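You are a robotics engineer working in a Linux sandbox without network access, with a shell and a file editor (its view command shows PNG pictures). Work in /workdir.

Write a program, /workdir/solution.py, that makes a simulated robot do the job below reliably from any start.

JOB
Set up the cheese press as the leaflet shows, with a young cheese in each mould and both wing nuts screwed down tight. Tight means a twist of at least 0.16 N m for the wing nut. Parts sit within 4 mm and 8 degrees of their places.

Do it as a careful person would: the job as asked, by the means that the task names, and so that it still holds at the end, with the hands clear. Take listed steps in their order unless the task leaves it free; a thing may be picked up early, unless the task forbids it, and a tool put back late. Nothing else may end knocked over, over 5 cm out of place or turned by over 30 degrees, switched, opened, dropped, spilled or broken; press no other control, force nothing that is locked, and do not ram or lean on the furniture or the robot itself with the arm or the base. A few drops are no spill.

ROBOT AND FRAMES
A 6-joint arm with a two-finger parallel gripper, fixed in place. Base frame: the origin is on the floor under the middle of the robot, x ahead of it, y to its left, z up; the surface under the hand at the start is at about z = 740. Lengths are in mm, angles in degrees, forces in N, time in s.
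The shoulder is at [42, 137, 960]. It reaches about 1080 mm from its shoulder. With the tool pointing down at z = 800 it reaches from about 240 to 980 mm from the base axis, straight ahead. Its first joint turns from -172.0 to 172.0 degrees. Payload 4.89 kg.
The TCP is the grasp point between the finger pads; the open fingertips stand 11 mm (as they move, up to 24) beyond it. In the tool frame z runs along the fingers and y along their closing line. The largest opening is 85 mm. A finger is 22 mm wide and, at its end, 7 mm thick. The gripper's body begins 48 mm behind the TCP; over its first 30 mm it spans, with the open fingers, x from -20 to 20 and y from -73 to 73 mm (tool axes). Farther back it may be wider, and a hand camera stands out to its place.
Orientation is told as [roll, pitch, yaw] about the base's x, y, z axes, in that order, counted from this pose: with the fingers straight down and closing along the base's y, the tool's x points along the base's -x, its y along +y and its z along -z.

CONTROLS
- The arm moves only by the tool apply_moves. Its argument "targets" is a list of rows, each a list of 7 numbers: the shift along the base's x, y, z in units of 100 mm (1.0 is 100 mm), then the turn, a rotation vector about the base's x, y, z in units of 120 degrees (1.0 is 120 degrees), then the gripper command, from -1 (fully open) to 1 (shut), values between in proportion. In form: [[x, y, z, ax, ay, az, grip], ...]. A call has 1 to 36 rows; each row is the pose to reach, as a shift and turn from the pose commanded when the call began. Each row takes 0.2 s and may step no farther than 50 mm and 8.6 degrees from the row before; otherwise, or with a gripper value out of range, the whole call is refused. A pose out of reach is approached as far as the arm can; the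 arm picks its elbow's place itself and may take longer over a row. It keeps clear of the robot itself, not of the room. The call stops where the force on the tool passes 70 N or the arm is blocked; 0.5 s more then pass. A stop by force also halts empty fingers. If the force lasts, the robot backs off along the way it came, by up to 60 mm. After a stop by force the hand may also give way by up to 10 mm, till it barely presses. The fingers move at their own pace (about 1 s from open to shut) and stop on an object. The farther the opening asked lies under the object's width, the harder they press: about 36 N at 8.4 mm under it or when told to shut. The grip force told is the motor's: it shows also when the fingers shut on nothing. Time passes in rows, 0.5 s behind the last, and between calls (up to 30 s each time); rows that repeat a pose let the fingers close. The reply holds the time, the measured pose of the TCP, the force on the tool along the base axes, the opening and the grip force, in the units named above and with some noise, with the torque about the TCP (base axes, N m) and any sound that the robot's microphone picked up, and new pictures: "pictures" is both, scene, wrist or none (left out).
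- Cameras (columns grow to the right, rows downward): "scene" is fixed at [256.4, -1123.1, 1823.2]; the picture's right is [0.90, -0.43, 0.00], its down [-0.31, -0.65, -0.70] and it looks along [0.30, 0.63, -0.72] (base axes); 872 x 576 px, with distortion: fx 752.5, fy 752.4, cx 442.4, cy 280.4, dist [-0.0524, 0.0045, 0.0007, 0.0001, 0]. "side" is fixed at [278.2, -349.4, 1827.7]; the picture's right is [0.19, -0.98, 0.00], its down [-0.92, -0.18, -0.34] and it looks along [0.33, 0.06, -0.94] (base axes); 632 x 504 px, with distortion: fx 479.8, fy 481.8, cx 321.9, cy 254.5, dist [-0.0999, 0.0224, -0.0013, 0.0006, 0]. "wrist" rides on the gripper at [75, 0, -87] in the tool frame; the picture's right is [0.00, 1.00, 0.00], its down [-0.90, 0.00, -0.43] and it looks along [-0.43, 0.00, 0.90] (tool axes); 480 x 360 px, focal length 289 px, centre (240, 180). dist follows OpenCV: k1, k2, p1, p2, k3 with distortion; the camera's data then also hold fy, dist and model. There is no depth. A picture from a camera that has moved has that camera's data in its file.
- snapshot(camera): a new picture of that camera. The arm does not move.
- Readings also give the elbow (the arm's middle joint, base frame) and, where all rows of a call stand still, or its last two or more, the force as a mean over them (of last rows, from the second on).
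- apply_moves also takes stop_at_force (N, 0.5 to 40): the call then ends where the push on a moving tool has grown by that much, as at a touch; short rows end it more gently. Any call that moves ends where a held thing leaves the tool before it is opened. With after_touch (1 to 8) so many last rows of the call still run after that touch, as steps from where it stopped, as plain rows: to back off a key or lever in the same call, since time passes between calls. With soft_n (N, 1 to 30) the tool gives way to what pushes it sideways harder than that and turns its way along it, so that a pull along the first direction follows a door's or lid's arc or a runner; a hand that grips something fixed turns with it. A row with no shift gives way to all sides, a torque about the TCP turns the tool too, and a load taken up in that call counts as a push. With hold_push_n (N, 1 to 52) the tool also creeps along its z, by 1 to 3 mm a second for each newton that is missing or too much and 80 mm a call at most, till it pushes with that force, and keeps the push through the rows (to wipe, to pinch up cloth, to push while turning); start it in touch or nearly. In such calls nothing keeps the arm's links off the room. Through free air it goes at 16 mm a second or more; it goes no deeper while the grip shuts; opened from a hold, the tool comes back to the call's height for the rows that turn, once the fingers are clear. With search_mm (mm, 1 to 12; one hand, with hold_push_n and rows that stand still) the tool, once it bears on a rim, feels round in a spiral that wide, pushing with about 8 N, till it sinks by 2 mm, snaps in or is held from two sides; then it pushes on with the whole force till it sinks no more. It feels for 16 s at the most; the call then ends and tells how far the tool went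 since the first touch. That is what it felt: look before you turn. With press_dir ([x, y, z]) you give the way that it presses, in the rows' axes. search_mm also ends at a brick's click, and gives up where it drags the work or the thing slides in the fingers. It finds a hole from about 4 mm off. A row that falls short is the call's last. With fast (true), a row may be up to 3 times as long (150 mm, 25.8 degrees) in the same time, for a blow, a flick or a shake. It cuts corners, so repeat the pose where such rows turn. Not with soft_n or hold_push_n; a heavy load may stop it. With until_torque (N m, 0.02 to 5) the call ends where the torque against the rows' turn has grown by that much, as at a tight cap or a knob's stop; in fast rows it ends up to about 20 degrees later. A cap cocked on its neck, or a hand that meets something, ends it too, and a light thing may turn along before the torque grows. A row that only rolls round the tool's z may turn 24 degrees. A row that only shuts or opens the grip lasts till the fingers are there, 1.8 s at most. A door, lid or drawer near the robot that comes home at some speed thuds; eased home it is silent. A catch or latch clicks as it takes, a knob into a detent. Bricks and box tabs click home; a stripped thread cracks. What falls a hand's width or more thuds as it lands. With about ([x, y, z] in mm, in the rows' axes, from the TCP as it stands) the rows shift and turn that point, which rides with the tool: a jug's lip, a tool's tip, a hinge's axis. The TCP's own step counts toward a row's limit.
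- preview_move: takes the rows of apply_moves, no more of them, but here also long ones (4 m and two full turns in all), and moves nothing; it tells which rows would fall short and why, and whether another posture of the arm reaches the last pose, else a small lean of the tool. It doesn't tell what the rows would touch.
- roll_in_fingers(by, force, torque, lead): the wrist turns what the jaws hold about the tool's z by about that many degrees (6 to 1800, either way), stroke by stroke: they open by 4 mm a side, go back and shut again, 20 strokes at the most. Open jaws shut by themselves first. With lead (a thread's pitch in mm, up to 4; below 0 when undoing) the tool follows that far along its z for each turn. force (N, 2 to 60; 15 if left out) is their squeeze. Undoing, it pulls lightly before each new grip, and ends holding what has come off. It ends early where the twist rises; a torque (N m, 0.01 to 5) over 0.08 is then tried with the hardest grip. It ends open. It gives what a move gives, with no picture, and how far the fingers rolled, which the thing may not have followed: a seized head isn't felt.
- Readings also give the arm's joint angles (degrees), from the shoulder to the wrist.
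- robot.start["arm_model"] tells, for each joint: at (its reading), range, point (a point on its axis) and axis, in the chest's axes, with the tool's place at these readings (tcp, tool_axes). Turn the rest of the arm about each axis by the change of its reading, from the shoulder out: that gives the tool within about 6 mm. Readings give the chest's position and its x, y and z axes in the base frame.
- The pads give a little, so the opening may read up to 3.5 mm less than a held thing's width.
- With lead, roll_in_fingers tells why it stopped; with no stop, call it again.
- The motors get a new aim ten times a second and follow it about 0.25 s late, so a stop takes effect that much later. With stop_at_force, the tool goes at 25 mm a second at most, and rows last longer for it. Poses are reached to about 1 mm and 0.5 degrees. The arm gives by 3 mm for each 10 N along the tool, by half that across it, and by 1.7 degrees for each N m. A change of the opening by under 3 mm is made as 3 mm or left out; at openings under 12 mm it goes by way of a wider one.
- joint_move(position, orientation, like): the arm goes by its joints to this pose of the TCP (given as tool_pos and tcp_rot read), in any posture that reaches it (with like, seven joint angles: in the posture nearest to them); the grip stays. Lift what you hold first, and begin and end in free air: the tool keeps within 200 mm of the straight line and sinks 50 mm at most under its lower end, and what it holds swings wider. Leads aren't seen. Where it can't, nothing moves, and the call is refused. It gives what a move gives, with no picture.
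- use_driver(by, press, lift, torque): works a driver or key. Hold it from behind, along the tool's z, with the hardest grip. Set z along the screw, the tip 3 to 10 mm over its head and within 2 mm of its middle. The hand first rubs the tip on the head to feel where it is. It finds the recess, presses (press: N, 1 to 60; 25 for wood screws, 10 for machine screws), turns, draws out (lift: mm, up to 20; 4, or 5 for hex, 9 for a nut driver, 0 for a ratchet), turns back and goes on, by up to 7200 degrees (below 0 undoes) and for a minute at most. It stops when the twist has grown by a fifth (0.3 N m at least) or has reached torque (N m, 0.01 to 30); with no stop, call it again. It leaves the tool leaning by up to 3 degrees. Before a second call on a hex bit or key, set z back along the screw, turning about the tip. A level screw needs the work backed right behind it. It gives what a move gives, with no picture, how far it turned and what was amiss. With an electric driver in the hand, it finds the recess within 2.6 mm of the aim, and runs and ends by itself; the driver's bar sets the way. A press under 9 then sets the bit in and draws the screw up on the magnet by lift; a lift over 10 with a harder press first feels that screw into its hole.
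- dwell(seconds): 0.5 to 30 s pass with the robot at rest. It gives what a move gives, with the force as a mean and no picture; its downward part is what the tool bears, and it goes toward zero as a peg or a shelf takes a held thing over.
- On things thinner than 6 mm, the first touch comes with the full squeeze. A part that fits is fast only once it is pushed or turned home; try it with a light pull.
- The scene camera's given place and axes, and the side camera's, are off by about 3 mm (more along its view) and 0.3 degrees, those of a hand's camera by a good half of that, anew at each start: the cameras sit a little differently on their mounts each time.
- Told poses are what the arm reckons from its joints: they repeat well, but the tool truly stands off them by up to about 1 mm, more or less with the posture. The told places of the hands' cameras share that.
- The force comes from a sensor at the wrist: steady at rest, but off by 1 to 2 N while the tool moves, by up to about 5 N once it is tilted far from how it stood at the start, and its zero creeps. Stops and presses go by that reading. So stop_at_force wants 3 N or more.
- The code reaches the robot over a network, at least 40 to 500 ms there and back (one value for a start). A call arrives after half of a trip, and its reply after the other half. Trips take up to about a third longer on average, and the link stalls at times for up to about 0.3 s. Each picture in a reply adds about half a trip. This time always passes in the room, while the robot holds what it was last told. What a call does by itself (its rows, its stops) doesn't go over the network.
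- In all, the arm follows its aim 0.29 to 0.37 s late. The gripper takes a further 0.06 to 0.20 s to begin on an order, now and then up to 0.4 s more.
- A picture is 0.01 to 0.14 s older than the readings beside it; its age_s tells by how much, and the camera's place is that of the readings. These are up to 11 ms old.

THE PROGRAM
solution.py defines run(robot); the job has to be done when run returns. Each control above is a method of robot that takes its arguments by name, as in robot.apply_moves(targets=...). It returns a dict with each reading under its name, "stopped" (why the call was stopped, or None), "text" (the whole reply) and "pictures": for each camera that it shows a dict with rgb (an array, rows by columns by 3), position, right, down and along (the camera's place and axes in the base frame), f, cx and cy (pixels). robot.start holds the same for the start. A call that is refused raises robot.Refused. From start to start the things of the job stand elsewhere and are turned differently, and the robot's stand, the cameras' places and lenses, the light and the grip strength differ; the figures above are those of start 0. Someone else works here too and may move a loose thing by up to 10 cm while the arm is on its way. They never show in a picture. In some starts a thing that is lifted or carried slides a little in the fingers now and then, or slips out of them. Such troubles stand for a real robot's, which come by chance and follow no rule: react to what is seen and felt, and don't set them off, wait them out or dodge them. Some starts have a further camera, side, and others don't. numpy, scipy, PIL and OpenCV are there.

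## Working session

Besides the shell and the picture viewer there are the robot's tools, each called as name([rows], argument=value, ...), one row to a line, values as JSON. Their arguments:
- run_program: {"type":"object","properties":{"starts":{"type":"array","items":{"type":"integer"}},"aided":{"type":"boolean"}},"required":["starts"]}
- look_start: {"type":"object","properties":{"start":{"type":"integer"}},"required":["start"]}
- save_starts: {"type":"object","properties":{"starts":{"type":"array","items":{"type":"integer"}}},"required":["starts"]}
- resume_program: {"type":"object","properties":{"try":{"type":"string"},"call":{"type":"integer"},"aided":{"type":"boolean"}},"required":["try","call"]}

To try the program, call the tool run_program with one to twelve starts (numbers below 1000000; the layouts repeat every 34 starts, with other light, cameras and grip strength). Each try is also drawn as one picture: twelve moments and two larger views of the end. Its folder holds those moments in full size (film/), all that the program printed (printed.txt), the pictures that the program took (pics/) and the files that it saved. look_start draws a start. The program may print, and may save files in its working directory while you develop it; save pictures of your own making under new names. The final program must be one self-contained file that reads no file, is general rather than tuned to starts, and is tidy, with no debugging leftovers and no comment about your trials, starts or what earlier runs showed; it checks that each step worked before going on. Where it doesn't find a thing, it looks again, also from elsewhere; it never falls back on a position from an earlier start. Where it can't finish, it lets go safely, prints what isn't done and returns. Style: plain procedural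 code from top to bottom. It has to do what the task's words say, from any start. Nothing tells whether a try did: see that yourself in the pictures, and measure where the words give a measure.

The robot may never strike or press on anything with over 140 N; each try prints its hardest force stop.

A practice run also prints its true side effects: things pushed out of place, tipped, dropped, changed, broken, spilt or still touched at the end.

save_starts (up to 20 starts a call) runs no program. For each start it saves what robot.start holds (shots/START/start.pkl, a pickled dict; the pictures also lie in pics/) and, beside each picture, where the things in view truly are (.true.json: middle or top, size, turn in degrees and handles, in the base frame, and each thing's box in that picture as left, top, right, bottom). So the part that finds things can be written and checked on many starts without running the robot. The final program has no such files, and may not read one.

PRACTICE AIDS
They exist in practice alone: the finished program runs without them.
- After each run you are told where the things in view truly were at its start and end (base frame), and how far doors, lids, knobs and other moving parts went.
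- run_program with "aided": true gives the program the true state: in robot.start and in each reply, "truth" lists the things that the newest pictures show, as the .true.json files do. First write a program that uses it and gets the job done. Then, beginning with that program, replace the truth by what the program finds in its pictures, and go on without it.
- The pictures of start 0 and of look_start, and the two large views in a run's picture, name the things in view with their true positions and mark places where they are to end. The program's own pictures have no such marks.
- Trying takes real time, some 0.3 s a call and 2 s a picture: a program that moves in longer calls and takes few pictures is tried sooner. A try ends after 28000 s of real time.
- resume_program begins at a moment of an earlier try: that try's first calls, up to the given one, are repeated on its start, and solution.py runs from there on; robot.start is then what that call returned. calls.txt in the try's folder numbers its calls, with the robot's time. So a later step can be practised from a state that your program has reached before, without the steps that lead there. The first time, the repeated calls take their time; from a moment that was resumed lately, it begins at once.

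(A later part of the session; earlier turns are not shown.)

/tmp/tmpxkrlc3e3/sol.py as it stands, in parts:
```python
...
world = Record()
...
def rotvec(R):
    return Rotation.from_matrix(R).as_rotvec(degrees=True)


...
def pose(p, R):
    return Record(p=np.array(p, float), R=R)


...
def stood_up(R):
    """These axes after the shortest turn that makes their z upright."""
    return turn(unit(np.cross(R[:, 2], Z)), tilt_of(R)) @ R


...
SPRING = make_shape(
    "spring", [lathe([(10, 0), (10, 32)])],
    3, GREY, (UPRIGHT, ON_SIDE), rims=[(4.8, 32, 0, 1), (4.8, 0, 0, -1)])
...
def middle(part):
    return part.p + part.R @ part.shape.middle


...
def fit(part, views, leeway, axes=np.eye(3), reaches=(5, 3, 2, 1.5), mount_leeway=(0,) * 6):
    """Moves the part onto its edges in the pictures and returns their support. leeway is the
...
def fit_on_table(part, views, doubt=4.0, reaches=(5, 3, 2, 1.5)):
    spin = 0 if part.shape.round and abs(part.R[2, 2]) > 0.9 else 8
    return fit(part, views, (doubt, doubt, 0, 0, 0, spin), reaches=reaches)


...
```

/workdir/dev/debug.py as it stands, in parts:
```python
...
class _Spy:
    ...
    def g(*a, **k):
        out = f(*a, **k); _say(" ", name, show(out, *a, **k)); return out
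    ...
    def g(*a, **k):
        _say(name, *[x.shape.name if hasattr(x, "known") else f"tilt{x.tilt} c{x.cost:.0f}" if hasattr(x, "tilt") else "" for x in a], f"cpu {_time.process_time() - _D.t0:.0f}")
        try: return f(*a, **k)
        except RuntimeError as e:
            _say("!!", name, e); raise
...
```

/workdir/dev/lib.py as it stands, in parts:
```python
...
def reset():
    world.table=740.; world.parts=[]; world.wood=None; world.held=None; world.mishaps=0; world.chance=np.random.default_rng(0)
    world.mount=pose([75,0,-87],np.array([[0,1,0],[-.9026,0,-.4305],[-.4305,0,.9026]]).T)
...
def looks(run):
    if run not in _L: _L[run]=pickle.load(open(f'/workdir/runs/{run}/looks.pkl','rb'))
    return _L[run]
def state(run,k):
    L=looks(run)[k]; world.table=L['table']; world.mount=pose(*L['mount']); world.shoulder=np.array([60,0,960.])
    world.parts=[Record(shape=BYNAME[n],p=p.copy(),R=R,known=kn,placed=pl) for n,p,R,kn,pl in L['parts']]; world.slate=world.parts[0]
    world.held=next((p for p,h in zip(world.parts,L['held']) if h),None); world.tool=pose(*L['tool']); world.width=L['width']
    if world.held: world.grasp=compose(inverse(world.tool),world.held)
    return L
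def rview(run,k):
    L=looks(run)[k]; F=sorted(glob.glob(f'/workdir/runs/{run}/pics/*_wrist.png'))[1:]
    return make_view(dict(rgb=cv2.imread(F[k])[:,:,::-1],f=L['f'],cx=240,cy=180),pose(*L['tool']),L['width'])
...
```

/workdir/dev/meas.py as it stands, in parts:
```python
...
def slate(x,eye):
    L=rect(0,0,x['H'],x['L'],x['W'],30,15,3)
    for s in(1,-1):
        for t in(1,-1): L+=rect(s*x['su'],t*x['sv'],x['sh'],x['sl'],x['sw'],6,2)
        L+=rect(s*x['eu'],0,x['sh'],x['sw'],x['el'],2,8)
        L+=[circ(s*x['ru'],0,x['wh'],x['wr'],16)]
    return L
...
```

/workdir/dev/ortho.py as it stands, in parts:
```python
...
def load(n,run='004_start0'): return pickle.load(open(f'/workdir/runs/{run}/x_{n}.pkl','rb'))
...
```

```bash
cd /workdir; ls runs/022_start95; tail -32 runs/022_start95/log.txt | cut -c1-220; tail -3 runs/022_start95/calls.txt; echo; grep -v '^    [0-9]' runs/022_start74/log.txt | grep -B4 -A26 -m1 'has left' | cut -c1-200
```

```text
calls.txt
film
film.png
log.txt
looks.pkl
pics
printed.txt
solution.py
  fit spring v1 [1.5, 1.5, 0, 0, 0, 0] s=0.74 moved [-0.0, -0.4, 0.0] [0.0, 0.0, 0.0] at [592.9, -4.8, 739.0] err [-1.1, -0.8, -1.0] tilt 0.0/0
    296 t532.3 n2 [593.1, -4.7, 778.0] [0.0, 0.0, -110.5] F [-0.6, 0.3, 0.5] T 0.01 w 18.4 17.3 
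    297 LOOK 102
  fit spring v1 [1, 0.5, 0.1, 0.3, 0.3, 1] s=0.81 moved [-0.3, -0.6, 0.0] [-0.0, 0.0, 0.0] at [592.7, -5.5, 739.0] err [-0.3, -0.5, -1.0] tilt 0.0/0
    298 t533.7 n3 [593.2, -4.5, 807.5] [0.0, 0.0, -110.5] F [-0.2, 0.2, -0.5] T -0.01 w 18.4 17.1 
insert spring slate   cpu 34
    299 t538.1 n18 [721.4, 330.2, 991.2] [0.2, 0.2, -80.3] F [-0.5, 0.6, -0.4] T -0.02 w 18.4 16.8 
    300 LOOK 103
  fit spring v1 [0.5, 0.1, 0.5, 0.1, 0.3, 0.2] s=0.65 moved [0.0, -0.2, 0.2] [0.0, 0.0, 0.0] at [721.6, 329.3, 950.4] err [-0.4, -1.8, -1.6] tilt 0.3/0
  fit spring v1 [3, 0.2, 3, 0.1, 5, 0.5] s=0.71 moved [0.2, -1.1, -0.7] [-2.0, -0.3, -0.0] at [721.9, 327.6, 949.7] err [-0.2, -2.9, -2.3] tilt 1.8/0
  check_grasp support 0.65/0.81 grasp [-1.1, -0.1, 40.8] err [-0.4, -1.8, -1.6] tilt 0.3/0
  check_base slate support 0.83
    301 t539.6 n3 [721.2, 330.5, 980.0] [0.1, 0.2, -80.4] F [-0.7, 0.9, 0.2] T 0.0 w 18.4 18.4 
    302 t544.1 n24 stop_=4 [721.4, 330.3, 937.8] [0.1, 0.2, -80.4] F [0.1, 0.9, 0.7] T 0.0 w 18.4 18.1 stopped in row 19: the force on the tool changed by as much as was asked; the commanded pose now lies on the row's li
  lower short 12.0
    303 t545.4 n2 [721.4, 330.3, 937.8] [0.1, 0.2, -80.4] F [-0.1, 0.5, 0.1] T 0.0 w 34.0 0.0 
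    304 t547.1 n5 [721.6, 330.8, 1002.7] [-0.1, 0.0, -80.3] F [-0.4, 0.5, -0.5] T -0.03 w 34.0 0.1 
check_seated spring slate  cpu 34
    305 LOOK 104
  fit spring v1 [1.5, 1.5, 1.5, 1, 1, 0] s=0.39 moved [0.1, -1.7, 0.5] [-0.0, -0.0, -0.0] at [721.7, 327.8, 885.6] err [-0.3, -3.2, -13.4] tilt 0.0/0
!! check_seated the spring does not sit in its place
!! put_in the spring does not sit in its place
recover cpu 34
    306 t548.4 n2 [721.6, 330.8, 1002.7] [-0.1, 0.0, -80.3] F [-0.2, 0.4, -0.6] T -0.02 w 34.0 0.1 
    307 t550.0 n5 [721.4, 330.5, 1067.4] [-0.1, 0.0, -80.4] F [-0.1, 0.6, 0.2] T -0.02 w 34.0 0.2 
    308 t552.5 n9 [686.0, 352.9, 989.9] [-0.3, -0.1, -33.9] F [-0.1, 0.5, 0.4] T 0.0 w 85.1 0.0 
    309 LOOK 105
    310 t555.5 n11 [682.7, 310.2, 989.9] [0.0, -0.2, 26.6] F [-0.3, 0.8, -0.3] T 0.0 w 85.1 0.0 
    311 LOOK 106
    312 t558.6 n11 [719.0, 286.7, 990.0] [-0.1, 0.1, 86.6] F [-0.4, 0.4, -0.5] T -0.01 w 85.1 0.1 
    313 LOOK 107
put_in spring slate  cpu 34
311 555.6 s snapshot
312 558.6 s apply_moves
313 558.6 s snapshot

  fit mould v1 [4.0, 4.0, 0, 0, 0, 0] s=0.88 moved [0.3, -0.1, 0.0] [0.0, 0.0, 0.0] at [596.4, 68.5, 738.9] err [-3.6, 3.5, -1.1] tilt 0.0/0
  lower short 0.1
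  fit mould v1 [1.5, 1.5, 0, 0, 0, 0] s=0.78 moved [-0.1, 0.1, 0.0] [0.0, 0.0, 0.0] at [596.3, 68.6, 738.9] err [-3.7, 3.6, -1.1] tilt 0.0/0
  fit mould v1 [1, 0.5, 0.1, 0.3, 0.3, 1] s=0.27 moved [0.4, 0.4, 0.0] [-0.0, -0.0, 0.0] at [596.7, 69.1, 738.9] err [-3.4, 1.1, -1.1] tilt 0.0/0
!! take the mould has left the fingers
!! put_in the mould has left the fingers
recover cpu 33
  fit cheese v3 [4.0, 4.0, 0, 0, 0, 0] s=0.55 moved [-1.7, -0.9, 0.0] [0.0, 0.0, 0.0] at [580.2, -37.8, 738.9] err [-1.8, 3.2, -1.1] tilt 0.0/0
  fit follower v3 [4.0, 4.0, 0, 0, 0, 0] s=0.77 moved [-4.4, 0.2, 0.0] [0.0, 0.0, 0.0] at [664.6, 420.1, 738.9] err [-6.4, 4.1, -1.1] tilt 0.0/0
  fit wing nut v3 [4.0, 4.0, 0, 0, 0, 8] s=0.32 moved [-1.7, -0.1, 0.0] [0.0, 0.0, 8.3] at [600.7, 392.0, 738.9] err [0.7, 3.0, -0.7] tilt 0.0/0 dyaw 9.3
  detect leaflet [([1001.2, -0.5, 738.9], -4, 0)]
  detect mould []
  detect cheese []
  detect wing nut []
search_table cpu 38
  fit slate v6 [4.0, 4.0, 0, 0, 0, 8] s=0.63 moved [2.8, 1.4, 0.0] [0.0, -0.0, -0.1] at [729.4, 203.4, 738.9] err [-1.8, 3.5, -1.1] tilt 0.2/0 dyaw 0.1
  fit follower v6 [4.0, 4.0, 0, 0, 0, 0] s=0.70 moved [3.4, -0.9, 0.0] [0.0, 0.0, 0.0] at [668.0, 419.2, 738.9] err [-3.0, 3.2, -1.1] tilt 0.0/0
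  fit spring v6 [4.0, 4.0, 0, 0, 0, 0] s=0.82 moved [2.5, 2.4, 0.0] [0.0, 0.0, 0.0] at [577.0, 456.9, 738.9] err [-3.0, 1.9, -1.1] tilt 0.0/0
  detect mould [([602.1, 77.6, 738.9], 0, 0)]
  detect cheese [([581.1, -37.8, 738.9], 0, 0)]
  detect wing nut []
  detect wing nut [([597.6, 391.4, 738.9], 8, 0)]
put_in mould tray  cpu 47
take mould tilt0 c0 cpu 47
  fit mould v1 [4.0, 4.0, 0, 0, 0, 0] s=0.83 moved [-3.0, -2.0, 0.0] [0.0, 0.0, 0.0] at [599.1, 75.7, 738.9] err [-4.9, 1.7, -1.1] tilt 0.0/0
  fit mould v1 [4.0, 4.0, 0, 0, 0, 0] s=0.47 moved [-0.7, -1.7, 0.0] [0.0, 0.0, 0.0] at [601.5, 75.9, 738.9] err [-2.5, 1.9, -1.1] tilt 0.0/0
  lower short -0.4
  fit mould v1 [1.5, 1.5, 0, 0, 0, 0] s=0.81 moved [-0.6, -0.1, 0.0] [0.0, 0.0, 0.0] at [598.6, 75.5, 738.9] err [-5.4, 1.5, -1.1] tilt 0.0/0
  fit mould v1 [1, 0.5, 0.1, 0.3, 0.3, 1] s=0.31 moved [0.1, 0.4, 0.0] [-0.0, -0.0, 0.0] at [599.0, 75.4, 738.9] err [-3.1, -0.5, -1.1] tilt 0.2/0
insert mould tray   cpu 48
  fit mould v1 [0.1, 0.1, 0.1, 0.1, 0.3, 0.2] s=0.29 moved [-0.0, 0.0, -0.0] [0.0, -0.0, 0.0] at [728.6, 160.7, 800.5] err [-2.3, -0.5, -1.5] tilt 0.3/1
```

```bash
cd /workdir; grep -v '^    [0-9]' runs/022_start74/log.txt | head -34 | cut -c1-200; grep -h -m1 -B2 gauge_rods runs/022*/log.txt | cut -c1-190; cd dev; OMP_NUM_THREADS=1 /usr/bin/time -v python3 - <<'E' 2>&1 | grep -v '^\s' 
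from lib import *
import resource
run='022_start95'; reset(); state(run,107); s=pickle.load(open('/workdir/shots/27/start.pkl','rb')); world.shoulder=np.add(s["chest position"], s["arm_model"]["point"][0]); world.wall=1100; world.aim=world.tool; world.mishaps=1
part=[p for p in world.parts if p.shape is SPRING and not p.placed][0]; print(part.p,part.known)
for f in (plain_grip,next_grip,fetching_grip,dragging_touch,awkward_grip):
    t=time.time(); g=f(part); print(f.__name__,g and (g.tilt,g.cost),time.time()-t,resource.getrusage(0).ru_maxrss/1e3,flush=True)
E
```

```text
find_everything cpu 0
  detect slate [([725.7, 202.6, 740.0], 89, 0)]
  fit slate v1 [6, 6, 0, 0, 0, 3] s=0.77 moved [1.8, 0.8, 0.0] [0.0, 0.0, 0.2] at [727.4, 203.4, 740.0] err [-3.6, 3.4, 0.0] tilt 0.0/0 dyaw -0.4
search_table cpu 1
  fit slate v6 [6, 6, 0, 0, 0, 3] s=0.78 moved [-0.5, -0.5, 0.0] [0.0, 0.0, 0.3] at [727.0, 203.0, 740.0] err [-4.0, 3.0, 0.0] tilt 0.0/0 dyaw -0.1
  detect leaflet []
  detect tray [([527.2, 280.2, 740.0], 88, 0)]
  detect bar [([827.6, 179.3, 740.0], 90, 0)]
  detect mould [([596.1, 68.7, 740.0], 0, 0), ([472.5, 451.8, 740.0], 0, 0)]
  detect follower [([756.8, -32.7, 740.0], 0, 0), ([666.9, 418.9, 740.0], 0, 0)]
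  detect cheese [([578.1, -37.4, 740.0], 0, 0), ([639.1, 517.5, 740.0], 0, 0)]
  detect spring [([617.7, 189.5, 740.0], 0, 0), ([922.7, 352.9, 740.0], 0, 0)]
  detect wing nut [([687.1, -12.3, 749.7], -170, 90), ([722.5, 556.2, 749.7], 171, 90)]
  detect leaflet []
  detect leaflet []
  detect leaflet []
  detect leaflet []
  detect leaflet []
feel_height cpu 21
  fit slate v1 [4, 4, 2, 0, 0, 3] s=0.74 moved [0.4, 0.3, -0.6] [0.0, 0.0, 0.0] at [727.3, 203.3, 739.4] err [-3.7, 3.3, -0.6] tilt 0.0/0 dyaw -0.1
  lower short 10.9
  fit slate v6 [4.0, 4.0, 0, 0, 0, 8] s=0.43 moved [-0.9, -0.8, 0.0] [0.0, 0.0, 0.1] at [726.4, 202.5, 738.9] err [-4.6, 2.5, -1.1] tilt 0.0/0 dyaw -0.0
  fit slate v6 [2, 2, 0, 0.15, 0.15, 1] s=0.53 moved [-0.1, -0.4, 0.0] [-0.1, -0.1, 0.1] at [726.6, 202.0, 738.9] err [-4.6, 2.1, -1.1] tilt 0.2/0 dyaw 0.1
  gauge_rods mount [77.01, 0.88, -86.25] [-20.3, -20.34, 88.06] table 738.9 wall 1033
  fit tray v12 [4.0, 4.0, 0, 0, 0, 8] s=0.64 moved [1.5, -1.2, 0.0] [0.0, 0.0, 0.5] at [528.7, 278.9, 738.9] err [-3.3, 0.9, -1.4] tilt 0.0/0 dyaw 0.4
  fit bar v12 [4.0, 4.0, 0, 0, 0, 8] s=0.63 moved [2.7, 0.2, 0.0] [0.0, 0.0, 0.2] at [830.4, 179.5, 738.9] err [-1.6, 3.5, -1.1] tilt 0.0/0 dyaw 0.4
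  fit mould v12 [4.0, 4.0, 0, 0, 0, 0] s=0.55 moved [3.4, -0.4, 0.0] [0.0, 0.0, 0.0] at [599.5, 68.3, 738.9] err [-0.5, 3.3, -1.1] tilt 0.0/0
  fit follower v12 [4.0, 4.0, 0, 0, 0, 0] s=0.57 moved [4.5, 0.9, 0.0] [0.0, 0.0, 0.0] at [761.3, -31.9, 738.9] err [0.3, 4.1, -1.1] tilt 0.0/0
  fit cheese v12 [4.0, 4.0, 0, 0, 0, 0] s=0.62 moved [3.8, 0.4, 0.0] [0.0, 0.0, 0.0] at [581.9, -37.0, 738.9] err [-0.1, 4.0, -1.1] tilt 0.0/0
  fit spring v12 [4.0, 4.0, 0, 0, 0, 0] s=0.63 moved [3.2, 0.1, 0.0] [0.0, 0.0, 0.0] at [620.9, 189.6, 738.9] err [-1.1, 3.6, -1.1] tilt 0.0/0
  fit wing nut v12 [4.0, 4.0, 0, 0, 0, 8] s=0.60 moved [2.9, 0.3, 0.0] [0.0, 0.0, -1.0] at [689.8, -12.1, 748.6] err [-2.0, 4.1, -0.4] tilt 90.0/90 dyaw 0.2
  fit mould v12 [4.0, 4.0, 0, 0, 0, 0] s=0.57 moved [0.5, -0.4, 0.0] [0.0, 0.0, 0.0] at [473.0, 451.4, 738.9] err [-3.0, 2.4, -1.1] tilt 0.0/0
  fit follower v12 [4.0, 4.0, 0, 0, 0, 0] s=0.58 moved [2.1, 1.0, 0.0] [0.0, 0.0, 0.0] at [669.0, 419.9, 738.9] err [-2.0, 3.9, -1.1] tilt 0.0/0
  fit cheese v12 [4.0, 4.0, 0, 0, 0, 0] s=0.71 moved [0.8, 0.2, 0.0] [0.0, 0.0, 0.0] at [639.9, 517.7, 738.9] err [-3.1, 2.7, -1.1] tilt 0.0/0
  fit slate v6 [4.0, 4.0, 0, 0, 0, 8] s=0.79 moved [0.0, -0.0, 0.0] [0.0, 0.0, -0.1] at [778.6, 347.3, 739.4] err [0.6, -0.7, -0.6] tilt 0.0/0 dyaw -0.4
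  fit slate v6 [2, 2, 0, 0.15, 0.15, 1] s=0.80 moved [-0.0, -0.0, 0.0] [-0.1, -0.1, -0.0] at [778.7, 347.2, 739.4] err [0.6, -0.7, -0.6] tilt 0.1/0 dyaw -0.5
  gauge_rods mount [75.96, 1.26, -87.12] [-19.83, -20.16, 88.54] table 739.4 wall 1172
--
  fit slate v6 [4.0, 4.0, 0, 0, 0, 8] s=0.62 moved [0.5, -0.2, 0.0] [0.0, 0.0, 0.1] at [738.2, 376.5, 740.3] err [-0.8, 0.5, 0.3] tilt 0.0/0 dyaw -0.0
  fit slate v6 [2, 2, 0, 0.15, 0.15, 1] s=0.87 moved [0.4, -0.2, -0.0] [-0.0, -0.0, -0.1] at [738.6, 376.2, 740.3] err [-0.4, 0.2, 0.3] tilt 0.0/0 dyaw -0.1
  gauge_rods mount [73.35, 0.24, -87.26] [-19.69, -19.86, 88.28] table 740.3 wall 1112
--
  fit slate v6 [4.0, 4.0, 0, 0, 0, 8] s=0.55 moved [-0.5, 0.3, 0.0] [0.0, 0.0, 0.4] at [808.3, 247.0, 739.5] err [1.3, 3.0, -0.5] tilt 0.0/0 dyaw 0.4
  fit slate v6 [2, 2, 0, 0.15, 0.15, 1] s=0.89 moved [-1.3, -2.4, 0.0] [0.0, 0.0, -0.4] at [807.0, 244.7, 739.5] err [0.0, 0.7, -0.5] tilt 0.0/0 dyaw -0.0
  gauge_rods mount [77.53, -1.61, -91.23] [-19.94, -19.92, 88.31] table 739.5 wall 1237
--
  fit slate v6 [4.0, 4.0, 0, 0, 0, 8] s=0.66 moved [-0.5, -0.3, 0.0] [0.0, 0.0, 0.3] at [781.0, 267.4, 739.4] err [-0.0, 0.4, -0.6] tilt 0.0/0 dyaw 0.2
  fit slate v6 [2, 2, 0, 0.15, 0.15, 1] s=0.85 moved [-0.1, -0.7, 0.0] [0.0, 0.1, -0.2] at [780.7, 266.8, 739.4] err [-0.2, -0.3, -0.6] tilt 0.1/0 dyaw -0.1
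  gauge_rods mount [75.07, -0.49, -87.47] [-19.84, -19.83, 88.49] table 739.4 wall 1194
--
  fit slate v6 [4.0, 4.0, 0, 0, 0, 8] s=0.43 moved [-0.9, -0.8, 0.0] [0.0, 0.0, 0.1] at [726.4, 202.5, 738.9] err [-4.6, 2.5, -1.1] tilt 0.0/0 dyaw -0.0
  fit slate v6 [2, 2, 0, 0.15, 0.15, 1] s=0.53 moved [-0.1, -0.4, 0.0] [-0.1, -0.1, 0.1] at [726.6, 202.0, 738.9] err [-4.6, 2.1, -1.1] tilt 0.2/0 dyaw 0.1
  gauge_rods mount [77.01, 0.88, -86.25] [-20.3, -20.34, 88.06] table 738.9 wall 1033
--
  fit slate v6 [4.0, 4.0, 0, 0, 0, 8] s=0.66 moved [0.6, -0.2, 0.0] [0.0, 0.0, -0.1] at [688.7, 225.6, 739.6] err [-0.3, -0.4, -0.4] tilt 0.0/0 dyaw -0.5
  fit slate v6 [2, 2, 0, 0.15, 0.15, 1] s=0.91 moved [0.6, 0.8, 0.0] [0.0, 0.0, 0.1] at [689.2, 226.4, 739.6] err [0.3, 0.3, -0.4] tilt 0.0/0 dyaw -0.4
  gauge_rods mount [74.3, -0.05, -87.81] [-19.97, -19.84, 88.45] table 739.6 wall 1108
--
  fit slate v6 [4.0, 4.0, 0, 0, 0, 8] s=0.63 moved [-1.0, 0.1, 0.0] [0.0, 0.0, 0.1] at [636.4, 219.2, 738.8] err [-0.6, 2.2, -1.2] tilt 0.0/0 dyaw 0.7
  fit slate v6 [2, 2, 0, 0.15, 0.15, 1] s=0.86 moved [-0.4, -1.0, -0.0] [0.0, 0.1, -0.1] at [635.8, 218.3, 738.8] err [-1.0, 1.2, -1.2] tilt 0.2/0 dyaw 0.6
  gauge_rods mount [77.03, -0.47, -89.02] [-20.25, -19.93, 88.37] table 738.8 wall 1028
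--
  fit slate v6 [4.0, 4.0, 0, 0, 0, 8] s=0.74 moved [1.0, -0.1, 0.0] [0.0, 0.0, 0.0] at [739.2, 169.4, 739.5] err [0.2, -0.6, -0.5] tilt 0.0/0 dyaw -0.4
  fit slate v6 [2, 2, 0, 0.15, 0.15, 1] s=0.90 moved [0.3, 0.2, 0.0] [-0.1, 0.0, 0.0] at [739.4, 169.4, 739.5] err [0.4, -0.5, -0.5] tilt 0.1/0 dyaw -0.4
  gauge_rods mount [74.34, -0.43, -86.96] [-19.99, -19.81, 88.2] table 739.5 wall 1156
--
  fit slate v6 [4.0, 4.0, 0, 0, 0, 8] s=0.73 moved [-0.2, 0.6, 0.0] [0.0, 0.0, -0.2] at [781.7, 224.3, 740.1] err [0.7, -0.7, 0.1] tilt 0.0/0 dyaw -0.5
  fit slate v6 [2, 2, 0, 0.15, 0.15, 1] s=0.88 moved [-0.1, 0.3, 0.0] [0.0, -0.1, 0.2] at [781.7, 224.6, 740.1] err [0.6, -0.4, 0.1] tilt 0.1/0 dyaw -0.3
  gauge_rods mount [75.19, -0.08, -88.86] [-19.94, -20.04, 88.44] table 740.1 wall 1178
--
  fit slate v6 [4.0, 4.0, 0, 0, 0, 8] s=0.36 moved [-0.1, -0.5, 0.0] [0.0, 0.0, 0.2] at [786.8, 281.4, 739.7] err [-2.2, -0.6, -0.3] tilt 0.0/0 dyaw 0.6
  fit slate v6 [2, 2, 0, 0.15, 0.15, 1] s=0.76 moved [1.7, -0.8, -0.0] [-0.2, 0.1, -0.3] at [788.3, 280.3, 739.7] err [-0.5, -1.4, -0.3] tilt 0.2/0 dyaw 0.4
  gauge_rods mount [73.32, -1.38, -84.65] [-20.07, -19.94, 88.43] table 739.7 wall 1194
--
  fit slate v6 [4.0, 4.0, 0, 0, 0, 8] s=0.77 moved [-0.5, 0.5, 0.0] [0.0, 0.0, -0.1] at [729.7, 213.4, 739.0] err [-0.3, -0.6, -1.0] tilt 0.0/0 dyaw -0.0
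  fit slate v6 [2, 2, 0, 0.15, 0.15, 1] s=0.88 moved [-0.2, 0.2, 0.0] [0.0, 0.0, 0.0] at [729.5, 213.7, 739.0] err [-0.5, -0.4, -1.0] tilt 0.0/0 dyaw -0.0
  gauge_rods mount [75.51, -0.3, -87.05] [-19.95, -19.79, 88.31] table 739.0 wall 1084
--
  fit slate v6 [4.0, 4.0, 0, 0, 0, 8] s=0.68 moved [0.4, -0.3, 0.0] [0.0, 0.0, 0.0] at [756.9, 186.1, 739.0] err [-1.1, 2.1, -1.0] tilt 0.0/0 dyaw 0.1
  fit slate v6 [2, 2, 0, 0.15, 0.15, 1] s=0.88 moved [0.8, -0.7, 0.0] [0.0, 0.0, -0.2] at [757.7, 185.4, 739.0] err [-0.3, 1.4, -1.0] tilt 0.0/0 dyaw -0.1
  gauge_rods mount [74.45, -0.42, -89.06] [-19.81, -19.81, 88.29] table 739.0 wall 1124
bash: line 164: /usr/bin/time: No such file or directory
```

```bash
cd /workdir/dev; export OMP_NUM_THREADS=1; python3 - <<'E' 2>&1 
from lib import *
import resource
run='022_start95'; reset(); state(run,107); s=pickle.load(open('/workdir/shots/27/start.pkl','rb')); world.shoulder=np.add(s["chest position"], s["arm_model"]["point"][0]); world.wall=1100; world.aim=world.tool; world.mishaps=1
part=[p for p in world.parts if p.shape is SPRING and not p.placed][0]; print(part.p,part.known)
for f in (plain_grip,next_grip,fetching_grip,dragging_touch,awkward_grip):
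    t=time.time(); g=f(part); print(f.__name__,g and (g.tilt,g.cost),time.time()-t,resource.getrusage(0).ru_maxrss/1e3,flush=True)
E
cat > t17.py <<'E'
from lib import *
import os
for run in sorted(os.listdir('/workdir/runs')):
    if run[:3] not in sys.argv[1:]: continue
    log=open(f'/workdir/runs/{run}/log.txt').read().split('\n'); i=[n for n,l in enumerate(log) if 'gauge_rods mount' in l][0]
    ks=[int(l.split()[-1]) for l in log[:i] if 'LOOK' in l][-6:]
    out=[]
    for variant in (0,1,2):
        reset(); S=state(run,ks[-1]); V=[rview(run,k) for k in ks]; slate=world.slate; m0=world.mount
        slate.R, slate.p[2] = stood_up(slate.R), world.table
        if variant==0: fit_on_table(slate,V)
        if variant==1: fit(slate,V,(5,5,0,0,0,1),reaches=(12,8,5),mount_leeway=(3,3,3,.4,.4,.4))
        if variant==2: fit(slate,V,(5,5,0,0,0,1),reaches=(20,14,9,5),mount_leeway=(3,3,3,.4,.4,.4))
        s=fit(slate, V, (2, 2, 0, 0.15, 0.15, 1), mount_leeway=(1.5, 1.5, 1.5, 0.3, 0.3, 0.3))
        t=[t for t in S['truth'] if 'slate' in t['name']][0]
        out.append(f"{s:.2f} {(middle(slate)-t['centre'])[:2].round(1)} m{(world.mount.p-m0.p).round(1)}")
    print(run,' | '.join(out),flush=True)
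E
python3 t17.py 022; python3 - <<'E'
from lib import *
run='022_start74'; L=looks(run); F=sorted(glob.glob(f'/workdir/runs/{run}/pics/*_wrist*.json'))
print(L[0]['mount'][0], len(F))
for k in (0,3,20,25):
    j=json.load(open(F[k+1])); T=pose(*L[k]['tool']); print((np.array(j['position'])-T.p)@T.R, rotvec(T.R.T@np.array([j[a] for a in('right','down','along')]).T))
print(rotvec(L[0]['mount'][1]))
E
```

```text
[721.66 327.76 885.55] True
plain_grip None 0.14938902854919434 112.696
next_grip None 0.13375616073608398 112.696
fetching_grip None 30.66312885284424 3085.784
dragging_touch None 0.025794029235839844 3085.784
Traceback (most recent call last):
  File "<stdin>", line 6, in <module>
  File "/tmp/tmpc20p2gzx/sol.py", line 748, in awkward_grip
    return on_wall or best_grip(part, grips(part, TILTS, LEANS, 3, (4.5, *GRIPS[part.shape.name][1:])))
                      ~~~~~~~~~^^^^^^^^^^^^^^^^^^^^^^^^^^^^^^^^^^^^^^^^^^^^^^^^^^^^^^^^^^^^^^^^^^^^^^^^
  File "/tmp/tmpc20p2gzx/sol.py", line 691, in best_grip
    costs[group] += pose_costs([options[k].tool for k in group], hand_balls(opening), others(part))
                    ~~~~~~~~~~^^^^^^^^^^^^^^^^^^^^^^^^^^^^^^^^^^^^^^^^^^^^^^^^^^^^^^^^^^^^^^^^^^^^^
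  File "/tmp/tmpc20p2gzx/sol.py", line 679, in pose_costs
    gaps[hopeful] = np.minimum(gaps[hopeful], clearance(lifted[hopeful], balls, parts))
                                              ~~~~~~~~~^^^^^^^^^^^^^^^^^^^^^^^^^^^^^^^
  File "/tmp/tmpc20p2gzx/sol.py", line 582, in clearance
    gaps = np.minimum(room, distance_to(parts, centres, 90)) - radii
                            ~~~~~~~~~~~^^^^^^^^^^^^^^^^^^^^
  File "/tmp/tmpc20p2gzx/sol.py", line 569, in distance_to
    outside = (local[close] @ solid.hull[:, :3].T + solid.hull[:, 3]).max(1)
               ~~~~~~~~~~~~~^~~~~~~~~~~~~~~~~~~~~
numpy._core._exceptions._ArrayMemoryError: Unable to allocate 4.26 GiB for an array with shape (1569935, 364) and data type float64
022_start47 0.80 [ 0.6 -0.7] m[0.7 0.4 0.2] | 0.80 [ 0.6 -0.7] m[0.7 0.4 0.2] | 0.80 [ 0.6 -0.7] m[0.7 0.4 0.2]
022_start52 0.87 [-0.4  0.2] m[-1.1 -0.5 -0.2] | 0.86 [-0.4  0.2] m[-1.1 -0.5 -0.3] | 0.86 [-0.4  0.2] m[-1.1 -0.5 -0.3]
022_start56 0.89 [0.  0.7] m[ 1.  -2.4 -0.8] | 0.90 [0.  0.7] m[ 1.  -2.5 -0.8] | 0.90 [0.  0.7] m[ 1.  -2.5 -0.8]
022_start64 0.85 [-0.2 -0.3] m[ 0.1 -1.2 -0.1] | 0.85 [-0.2 -0.3] m[ 0.1 -1.2 -0.1] | 0.85 [-0.2 -0.3] m[ 0.1 -1.2 -0.1]
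022_start74 0.53 [-4.6  2.1] m[1.1 0.9 1.3] | 0.82 [-1.1  0.4] m[-2.5 -2.4  0.5] | 0.82 [-1.1  0.4] m[-2.5 -2.5  0.5]
022_start77 0.91 [0.3 0.3] m[-1.4  0.5 -0.2] | 0.91 [0.3 0.3] m[-1.5  0.5 -0.3] | 0.91 [0.3 0.3] m[-1.5  0.5 -0.3]
022_start80 0.86 [-1.   1.2] m[ 1.  -1.4 -0.2] | 0.86 [-1.   1.2] m[ 1.  -1.4 -0.3] | 0.86 [-1.   1.2] m[ 1.  -1.4 -0.3]
022_start84 0.90 [ 0.4 -0.5] m[-1.   0.1  0.6] | 0.90 [ 0.4 -0.5] m[-1.   0.1  0.7] | 0.90 [ 0.4 -0.5] m[-1.   0.1  0.7]
022_start89 0.88 [ 0.6 -0.4] m[ 0.1  0.5 -0.7] | 0.88 [ 0.6 -0.4] m[ 0.1  0.5 -0.8] | 0.88 [ 0.6 -0.4] m[ 0.1  0.5 -0.8]
022_start93 0.76 [-0.5 -1.4] m[-1.8 -0.8  0.5] | 0.75 [-0.5 -1.4] m[-1.9 -0.9  0.5] | 0.76 [-0.5 -1.4] m[-1.9 -0.9  0.5]
022_start95 0.88 [-0.5 -0.4] m[0.5 0.5 0.8] | 0.89 [-0.5 -0.4] m[0.5 0.5 0.8] | 0.88 [-0.5 -0.4] m[0.5 0.5 0.8]
022_start97 0.88 [-0.3  1.4] m[-1.9 -1.   0. ] | 0.88 [-0.3  1.4] m[-2.1 -1.   0. ] | 0.88 [-0.3  1.4] m[-2.1 -1.   0. ]
[ 75.55   0.01 -86.87] 128
[ 75.75  -0.09 -86.97] [-19.95 -19.88  88.48]
[ 75.85  -0.65 -86.93] [-20.08 -19.93  88.47]
[ 75.15  -0.89 -86.64] [-19.91 -19.92  88.43]
[ 75.23  -0.89 -86.77] [-19.96 -19.98  88.43]
[-19.98 -19.9   88.49]
```

```bash
cd /workdir; for r in runs/01[39]* runs/022*; do echo -n "$r: "; grep -v '^    [0-9]' $r/log.txt | awk '/^insert/{n=$2} /check_grasp/{if(n=="spring")e=$0} /lower short/{if(n=="spring"){sub(/.*err/,"",e); printf "%s %s; ",$3,e}; n=""}'; echo; done; grep -h search= runs/0[12]*/log.txt | cut -c1-330 | head -20; grep -h 'searc=' runs/0[12]*/log.txt | cut -c1-360 | head -30
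```

```text
runs/013_start0: 
runs/013_start10: 12.1  [-0.2, 0.7, -1.1] tilt 0.5/0; 34.7  [2.7, -3.7, -6.7] tilt 0.2/1; 34.4  [4.0, -4.3, -7.4] tilt 0.1/5; 29.5  [1.5, -6.7, -12.5] tilt 8.3/1; 28.0  [1.0, -7.1, -13.9] tilt 0.2/1; 27.6  [1.4, -6.3, -13.8] tilt 0.1/1; 0.1  [-0.8, -0.6, -0.8] tilt 0.2/0; 12.5  [0.2, -0.8, -1.0] tilt 0.2/0; 
runs/013_start14: -0.1  [0.0, 1.7, -0.2] tilt 0.3/0; 0.2  [-0.3, 0.7, 0.5] tilt 0.1/0; 
runs/013_start2: 
runs/013_start3: 0.1  [-0.1, -0.6, -0.5] tilt 0.3/0; 41.4  [0.1, -1.6, -0.9] tilt 2.7/0; 
runs/013_start33: 
runs/013_start5: 
runs/013_start7: 
runs/019_start34: 0.3  [0.2, -0.1, -0.6] tilt 0.3/0; 0.0  [0.6, -0.5, -0.9] tilt 0.3/0; 
runs/019_start42: 0.0  [-0.5, 1.7, -0.7] tilt 0.1/0; -0.1  [-0.9, 1.8, -1.3] tilt 0.2/0; 
runs/019_start45: -0.1  [0.4, -0.1, -0.4] tilt 0.2/0; 0.0  [0.4, -1.1, -0.0] tilt 0.0/0; 
runs/019_start47: 
runs/019_start51: 0.1  [0.4, -0.3, -0.7] tilt 0.3/0; 0.3  [-0.1, 0.6, -0.5] tilt 0.4/0; 
runs/019_start52: 
runs/019_start56: 
runs/019_start63: 0.3  [0.6, 0.8, 1.0] tilt 0.1/0; 11.9  [0.1, -0.2, 0.5] tilt 0.2/0; 
runs/019_start64: 
runs/019_start65: 0.4 ; -0.1  [0.6, -0.1, -0.7] tilt 0.3/1; -0.1  [0.7, 0.5, -0.8] tilt 0.1/0; 
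runs/022_start47: 12.5  [0.6, -1.8, -0.9] tilt 0.1/0; -0.2  [0.8, -1.2, -0.7] tilt 0.2/0; 
runs/022_start52: 
runs/022_start56: 0.2  [0.2, 1.0, -0.5] tilt 0.2/0; -0.0  [0.2, 1.0, -0.5] tilt 0.2/0; 0.1  [0.4, 0.3, -0.8] tilt 0.1/0; 
runs/022_start64: 12.0  [0.2, -1.0, -1.0] tilt 0.3/0; 0.7  [-0.4, -0.6, -0.2] tilt 0.1/0; 
runs/022_start74: 
runs/022_start77: 12.4  [-0.0, 0.7, -0.7] tilt 0.3/0; -0.0  [-0.5, 0.4, -0.7] tilt 0.2/0; 
runs/022_start80: 0.3  [-0.3, 1.3, -1.4] tilt 0.2/0; 0.0  [-0.0, 1.3, -0.6] tilt 0.0/0; 
runs/022_start84: -0.0  [0.4, 0.3, -0.5] tilt 0.3/0; 12.4  [0.6, 0.5, -0.9] tilt 0.2/0; 
runs/022_start89: -0.1  [0.6, 0.2, -0.2] tilt 0.3/0; 0.1  [0.3, 0.6, -0.3] tilt 0.1/0; 
runs/022_start93: 12.1  [0.7, -1.1, -0.1] tilt 0.1/0; 12.9  [0.7, -0.5, 0.0] tilt 0.2/0; 
runs/022_start95: 0.1  [-0.4, -0.0, -0.8] tilt 0.1/0; 12.0  [-0.4, -1.8, -1.6] tilt 0.3/0; 
runs/022_start97: 12.1  [0.6, 2.6, -1.7] tilt 0.4/0; 0.1  [-0.9, 1.5, -0.8] tilt 0.1/0; 
    270 t554.7 n5 hold_=3 searc=3 [681.2, 189.5, 914.5] [0.0, 0.0, 93.7] F [0.1, 0.2, 2.6] T 0.02 w 20.0 21.8 the tool went since the first touch: [-0.1, 0.2, -17.7] | hardest press of base, trunk or arm so far: 68 N | stopped in row 5: it sank and bears again, or is held from two sides; the commanded pose is now the measured one
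    222 t466.5 n5 hold_=3 searc=3 [723.2, 135.4, 930.3] [-0.1, 1.0, 85.2] F [-0.3, 0.6, 0.6] T 0.0 w 18.4 21.0 the tool went since the first touch: [0.1, 2.2, -29.0] | hardest press of base, trunk or arm so far: 60 N | stopped in row 5: it sank and bears again, or is held from two sides; the commanded pose is now the measured one
    228 t481.9 n5 hold_=3 searc=3 [722.8, 137.3, 912.6] [-0.3, 4.3, 85.1] F [-0.8, 0.8, 2.2] T 0.02 w 18.4 19.9 the tool went since the first touch: [-0.1, 0.1, -17.4] | hardest press of base, trunk or arm so far: 60 N | stopped in row 5: it sank and bears again, or is held from two sides; the commanded pose is now the measured one
    262 t542.4 n5 hold_=3 searc=3 [723.5, 134.6, 915.2] [-0.9, -0.3, 71.6] F [-0.4, -0.3, 2.0] T -0.01 w 19.6 22.5 the tool went since the first touch: [1.6, 1.8, -45.1] | hardest press of base, trunk or arm so far: 60 N
    296 t613.2 n5 hold_=3 searc=3 [724.1, 137.7, 916.6] [0.6, -0.5, 71.7] F [-0.7, -0.5, 0.7] T -0.02 w 18.4 19.6 the tool went since the first touch: [2.4, 5.5, -42.2] | hardest press of base, trunk or arm so far: 60 N
    228 t494.5 n5 hold_=3 searc=3 [682.1, 188.1, 918.4] [0.3, 0.2, 84.4] F [-0.4, 0.6, 2.5] T 0.04 w 18.3 14.4 the tool went since the first touch: [0.7, 0.0, -17.7] | stopped in row 5: it sank and bears again, or is held from two sides; the commanded pose is now the measured one
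    252 t541.8 n5 hold_=3 searc=3 [683.6, 186.6, 930.3] [0.2, -0.6, -43.0] F [0.1, 0.2, 0.9] T 0.04 w 18.3 15.2 the tool went since the first touch: [3.9, -4.1, -28.2] | stopped in row 5: it sank and bears again, or is held from two sides; the commanded pose is now the measured one
    258 t563.7 n5 hold_=3 searc=3 [683.9, 186.5, 913.6] [0.0, -0.1, -43.0] F [-0.3, -0.1, 2.0] T 0.05 w 18.3 15.2 the tool went since the first touch: [4.3, -4.5, -44.7]
    292 t634.8 n5 hold_=3 searc=3 [680.8, 189.4, 953.4] [0.0, 8.4, -74.0] F [-0.3, -0.4, 3.6] T 0.01 w 18.3 16.0 the tool went since the first touch: [-1.0, 1.9, -0.3]
    298 t661.2 n5 hold_=3 searc=3 [680.3, 186.0, 953.2] [0.1, 8.4, -73.9] F [1.6, -0.1, 3.7] T 0.0 w 18.3 16.8 the tool went since the first touch: [-1.7, -1.2, 0.0]
    304 t687.8 n5 hold_=3 searc=3 [679.1, 188.1, 952.8] [-0.2, 8.4, -71.2] F [0.4, 0.0, 0.7] T 0.0 w 18.3 16.2 the tool went since the first touch: [-2.3, 0.6, 0.0]
    355 t787.8 n5 hold_=3 searc=3 [661.4, 419.9, 922.7] [0.1, 0.3, -20.4] F [-0.3, 0.4, 2.2] T 0.01 w 20.0 20.7 the tool went since the first touch: [0.5, -0.6, -14.3] | stopped in row 5: it sank and bears again, or is held from two sides; the commanded pose is now the measured one
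    313 t681.5 n5 hold_=3 searc=3 [716.9, 431.1, 920.1] [-0.3, 2.8, -91.7] F [0.2, -0.3, 2.7] T 0.02 w 18.5 16.5 the tool went since the first touch: [0.0, 1.4, -46.2]
    242 t490.8 n5 hold_=3 searc=3 [771.8, 395.3, 840.6] [-0.8, 0.1, 51.3] F [0.9, -1.3, 0.6] T 0.02 w 59.8 18.5 the tool went since the first touch: [-4.2, 2.7, 0.0] | stopped in row 5: it sank and bears again, or is held from two sides; the commanded pose is now the measured one
    248 t515.8 n5 hold_=3 searc=3 [775.0, 395.8, 840.7] [0.2, 1.1, 54.6] F [-2.7, -1.8, 5.0] T 0.0 w 59.8 19.1 the tool went since the first touch: [-1.1, 2.5, 0.0]
    254 t540.9 n5 hold_=3 searc=3 [774.9, 394.0, 840.4] [-0.8, -0.1, 49.3] F [1.6, -0.5, 2.1] T -0.01 w 59.8 18.7 the tool went since the first touch: [-1.3, 1.2, 0.2]
    164 t355.6 n5 hold_=3 searc=3 [821.4, 351.3, 800.9] [0.3, -0.8, -84.6] F [1.0, 0.6, 0.6] T 0.12 w 2.9 34.3 the tool went since the first touch: [-0.6, -0.8, -0.4]
    354 t706.9 n5 hold_=3 searc=3 [789.7, 232.5, 956.8] [-0.1, -0.2, 107.5] F [1.6, 1.4, -0.4] T 0.03 w 43.9 37.8 the tool went since the first touch: [0.0, 0.7, -4.0] | stopped in row 5: it sank and bears again, or is held from two sides; the commanded pose is now the measured one
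    114 t254.6 n5 hold_=3 searc=3 [773.2, 204.3, 795.6] [-0.9, 0.1, -90.2] F [0.5, -0.1, 0.7] T 0.02 w 2.9 31.1 the tool went since the first touch: [2.5, 2.8, -6.2] | stopped in row 5: it sank and bears again, or is held from two sides; the commanded pose is now the measured one
    368 t695.1 n5 hold_=3 searc=3 [690.9, 110.8, 956.6] [0.2, -0.2, 100.0] F [0.1, -0.1, 0.8] T 0.03 w 44.1 33.2 the tool went since the first touch: [0.0, 0.0, 0.0] | stopped in row 5: it sank and bears again, or is held from two sides; the commanded pose is now the measured one
    282 t610.3 n5 hold_=3 searc=3 [753.4, 69.4, 955.8] [0.2, 0.3, 95.7] F [-0.7, -0.8, 1.9] T -0.01 w 43.9 31.1 the tool went since the first touch: [-0.9, 0.8, -4.2] | stopped in row 5: it sank and bears again, or is held from two sides; the commanded pose is now the measured one
```

```bash
cd /workdir; f(){ grep -v '^    [0-9]*[0-9] t' $1 | grep -v 'fit .* v12\|fit .* v6' | awk '/fit wing nut v1 \[4/{split($0,a,"s="); s=a[2]+0; if(s>bs){bs=s;bl=$0}; inn=1; next} {if(inn){print bl; inn=0; bs=0}; print}' | grep -B$2 -A$3 -m1 "$4" | sed 's/\[4.0, 4.0, 0, 0, 0, 8\]//; s/\[1.5, 1.5, 0, 0, 0, .\]/n/' | cut -c1-170; }; f runs/022_start52/log.txt 16 32 'nut is not where'; echo ======; f runs/022_start77/log.txt 12 42 'nut has shifted'
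```

```text
    87 LOOK 32
  fit mould v1 [1, 0.5, 0.1, 0.3, 0.3, 1] s=0.75 moved [0.0, 0.3, 0.1] [0.1, -0.1, -0.0] at [733.8, 661.8, 740.4] err [-0.2, 0.7, 0.4] tilt 0.2/0
put_down  cpu 27
    90 LOOK 33
  fit mould v1 [0.1, 0.1, 0.1, 0.1, 0.3, 0.2] s=0.73 moved [-0.0, 0.0, 0.1] [0.0, -0.1, -0.0] at [514.0, 225.6, 765.8] err [0.8, 0.7, 0.8] tilt 0.3/0
  check_grasp support 0.73/0.75 grasp [15.2, 0.2, 62.1] err [0.8, 0.7, 0.8] tilt 0.3/0
  lower short 1.0
    95 LOOK 34
  fit mould v1 [4.0, 4.0, 0, 0, 0, 0] s=0.90 moved [-0.4, -0.5, 0.0] [0.0, 0.0, 0.0] at [513.2, 225.8, 740.3] err [0.2, -0.2, 0.3] tilt 0.0/0
  fit mould v1 [4.0, 4.0, 0, 0, 0, 0] s=0.90 moved [-0.4, -0.5, 0.0] [0.0, 0.0, 0.0] at [513.2, 225.8, 740.3] err [0.2, -0.2, 0.3] tilt 0.0/0
drag_clear wing nut  cpu 28
    97 LOOK 35
  fit wing nut v1  s=0.81 moved [0.6, -0.1, 0.0] [-0.0, -0.0, 0.9] at [953.3, 354.5, 750.0] err [0.3, 0.4, 1.0] tilt 90.0/90 dyaw 0.7
  lower short 3.4
    102 LOOK 36
  fit wing nut v1  s=0.25 moved [2.5, -3.9, 0.0] [-0.0, -0.0, 4.7] at [946.5, 372.8, 750.1] err [-15.8, 13.6, 2.1] tilt 90.0/124 dyaw 4.4
!! drag_clear the wing nut is not where it was
recover cpu 29
    106 LOOK 37
    108 LOOK 38
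    110 LOOK 39
  fit wing nut v3  s=0.26 moved [1.6, -1.7, 0.0] [0.0, 0.0, 4.0] at [945.6, 375.1, 750.0] err [-16.6, 15.8, 2.0] tilt 90.0/124 dyaw 3.7
  detect wing nut [([964.7, 360.5, 754.2], 105, 123)]
drag_clear wing nut  cpu 30
    112 LOOK 40
  fit wing nut v1  s=0.77 moved [-0.1, 0.0, 0.0] [0.0, -0.0, -0.2] at [964.6, 360.6, 754.2] err [0.8, 0.1, 0.0] tilt 123.0/124 dyaw 0.2
  lower short 4.4
    117 LOOK 41
  fit wing nut v1  s=0.19 moved [2.9, 2.0, 0.0] [0.0, -0.0, 5.2] at [950.9, 381.0, 750.1] err [-12.5, 14.9, 2.1] tilt 90.0/124 dyaw 6.4
!! drag_clear the wing nut is not where it was
recover cpu 31
    121 LOOK 42
    123 LOOK 43
    125 LOOK 44
  fit wing nut v3  s=0.32 moved [2.1, 1.3, 0.0] [0.0, -0.0, 1.2] at [951.5, 381.5, 754.2] err [-13.4, 14.2, 0.0] tilt 123.0/124 dyaw 2.4
  detect wing nut [([965.2, 367.2, 754.2], 104, 123)]
take wing nut tilt20 c8 cpu 33
!! take no free way for the arm
recover cpu 33
    129 LOOK 45
    131 LOOK 46
    133 LOOK 47
take wing nut tilt20 c8 cpu 33
!! take no free way for the arm
recover cpu 33
    137 LOOK 48
    139 LOOK 49
    141 LOOK 50
take wing nut tilt20 c8 cpu 34
======
  fit cheese v1 [0.1, 0.1, 0.1, 0.1, 0.3, 0.2] s=0.80 moved [-0.0, 0.0, 0.0] [-0.0, -0.1, 0.0] at [639.4, 1.5, 764.5] err [1.4, -0.5, -0.5] tilt 0.1/0
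  check_grasp support 0.80/0.82 grasp [16.4, 0.1, 40.9] err [1.4, -0.5, -0.5] tilt 0.1/0
  lower short 1.3
    45 LOOK 18
  fit cheese v1 [4.0, 4.0, 0, 0, 0, 0] s=0.87 moved [-0.4, 0.2, 0.0] [0.0, 0.0, 0.0] at [638.8, 1.5, 739.6] err [0.8, -0.5, -0.4] tilt 0.0/0
  fit cheese v1 [4.0, 4.0, 0, 0, 0, 0] s=0.87 moved [-0.4, 0.2, 0.0] [0.0, 0.0, 0.0] at [638.8, 1.5, 739.6] err [0.8, -0.5, -0.4] tilt 0.0/0
take wing nut tilt0 c0 cpu 17
    47 LOOK 19
  fit wing nut v1  s=0.86 moved [-0.1, 0.3, 0.0] [0.0, 0.0, 0.6] at [833.8, 77.2, 749.3] err [-0.0, -0.1, 0.3] tilt 90.0/90 dyaw 0.2
  lower short 0.5
    50 LOOK 20
  fit wing nut v1 n s=0.00 moved [0.0, 0.0, 0.0] [0.0, 0.0, 0.0] at [833.8, 77.2, 749.3] err [-18.0, -56.1, 0.3] tilt 90.0/90 dyaw 14.2
!! take the wing nut has shifted
recover cpu 18
    54 LOOK 21
    56 LOOK 22
    58 LOOK 23
  fit wing nut v3  s=0.00 moved [0.0, 0.0, 0.0] [0.0, 0.0, 0.0] at [833.8, 77.2, 749.3] err [-18.0, -56.1, 0.3] tilt 90.0/90 dyaw 14.2
  detect wing nut [([851.9, 136.6, 749.4], 84, 90)]
level_wings wing nut cpu 20
    60 LOOK 24
  fit wing nut v1  s=0.77 moved [-0.3, -0.0, 0.0] [0.0, 0.0, -0.2] at [851.7, 136.6, 749.4] err [-0.0, 0.3, 0.4] tilt 90.0/90 dyaw -0.2
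  lower short 5.3
    64 LOOK 25
  fit wing nut v1  s=0.76 moved [-2.1, 6.6, 0.0] [-0.0, -0.0, -0.2] at [849.6, 143.2, 749.4] err [-0.1, -0.1, 0.4] tilt 90.0/90 dyaw -0.4
take wing nut tilt0 c0 cpu 21
    66 LOOK 26
  fit wing nut v1  s=0.80 moved [0.1, 0.4, 0.0] [0.0, -0.0, 0.4] at [849.7, 143.5, 749.4] err [0.0, 0.3, 0.4] tilt 90.0/90 dyaw 0.0
  lower short -0.2
    69 LOOK 27
  fit wing nut v1 n s=0.82 moved [0.1, -0.3, 0.0] [-0.0, 0.0, -1.5] at [849.8, 143.5, 749.4] err [0.1, 0.0, 0.4] tilt 90.0/90 dyaw -1.5
    71 LOOK 28
  fit wing nut v1 [1, 0.5, 0.1, 6, 0.3, 1] s=0.79 moved [-0.0, -0.3, 0.0] [3.3, -0.3, 0.5] at [849.8, 143.6, 749.4] err [0.1, 0.2, 0.4] tilt 90.1/90 dyaw -1.0
put_down  cpu 21
    74 LOOK 29
  fit wing nut v1 [0.1, 0.1, 0.1, 0.1, 0.3, 0.2] s=0.83 moved [-0.0, -0.0, -0.0] [-0.0, 0.1, 0.0] at [603.8, 421.6, 774.1] err [0.2, 0.1, 0.1] tilt 90.1/90 dyaw -1.2
  check_grasp support 0.83/0.79 grasp [17.3, 0.1, 13.2] err [0.2, 0.1, 0.1] tilt 90.1/90 dyaw -1.2
  lower short 2.5
    80 LOOK 30
  fit wing nut v1  s=0.74 moved [0.9, -0.2, 0.0] [0.0, 0.0, 3.8] at [605.1, 420.9, 749.4] err [0.2, 0.2, 0.4] tilt 90.0/90 dyaw 0.4
level_wings wing nut cpu 24
    82 LOOK 31
  fit wing nut v1  s=0.72 moved [-0.2, 0.7, 0.0] [0.0, 0.0, 2.3] at [605.1, 421.3, 749.3] err [-0.1, 0.9, 0.3] tilt 90.0/90 dyaw 2.6
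!! level_wings the wing nut has rolled over
recover cpu 24
    86 LOOK 32
    88 LOOK 33
    90 LOOK 34
take wing nut tilt-30 c26 cpu 25
    92 LOOK 35
  fit wing nut v1  s=0.81 moved [0.2, -0.5, 0.0] [-0.0, -0.0, -2.8] at [605.0, 421.2, 749.4] err [0.2, 0.4, 0.4] tilt 90.0/90 dyaw -0.2
!! take the wing nut has rolled over
recover cpu 25
    96 LOOK 36
    98 LOOK 37
```

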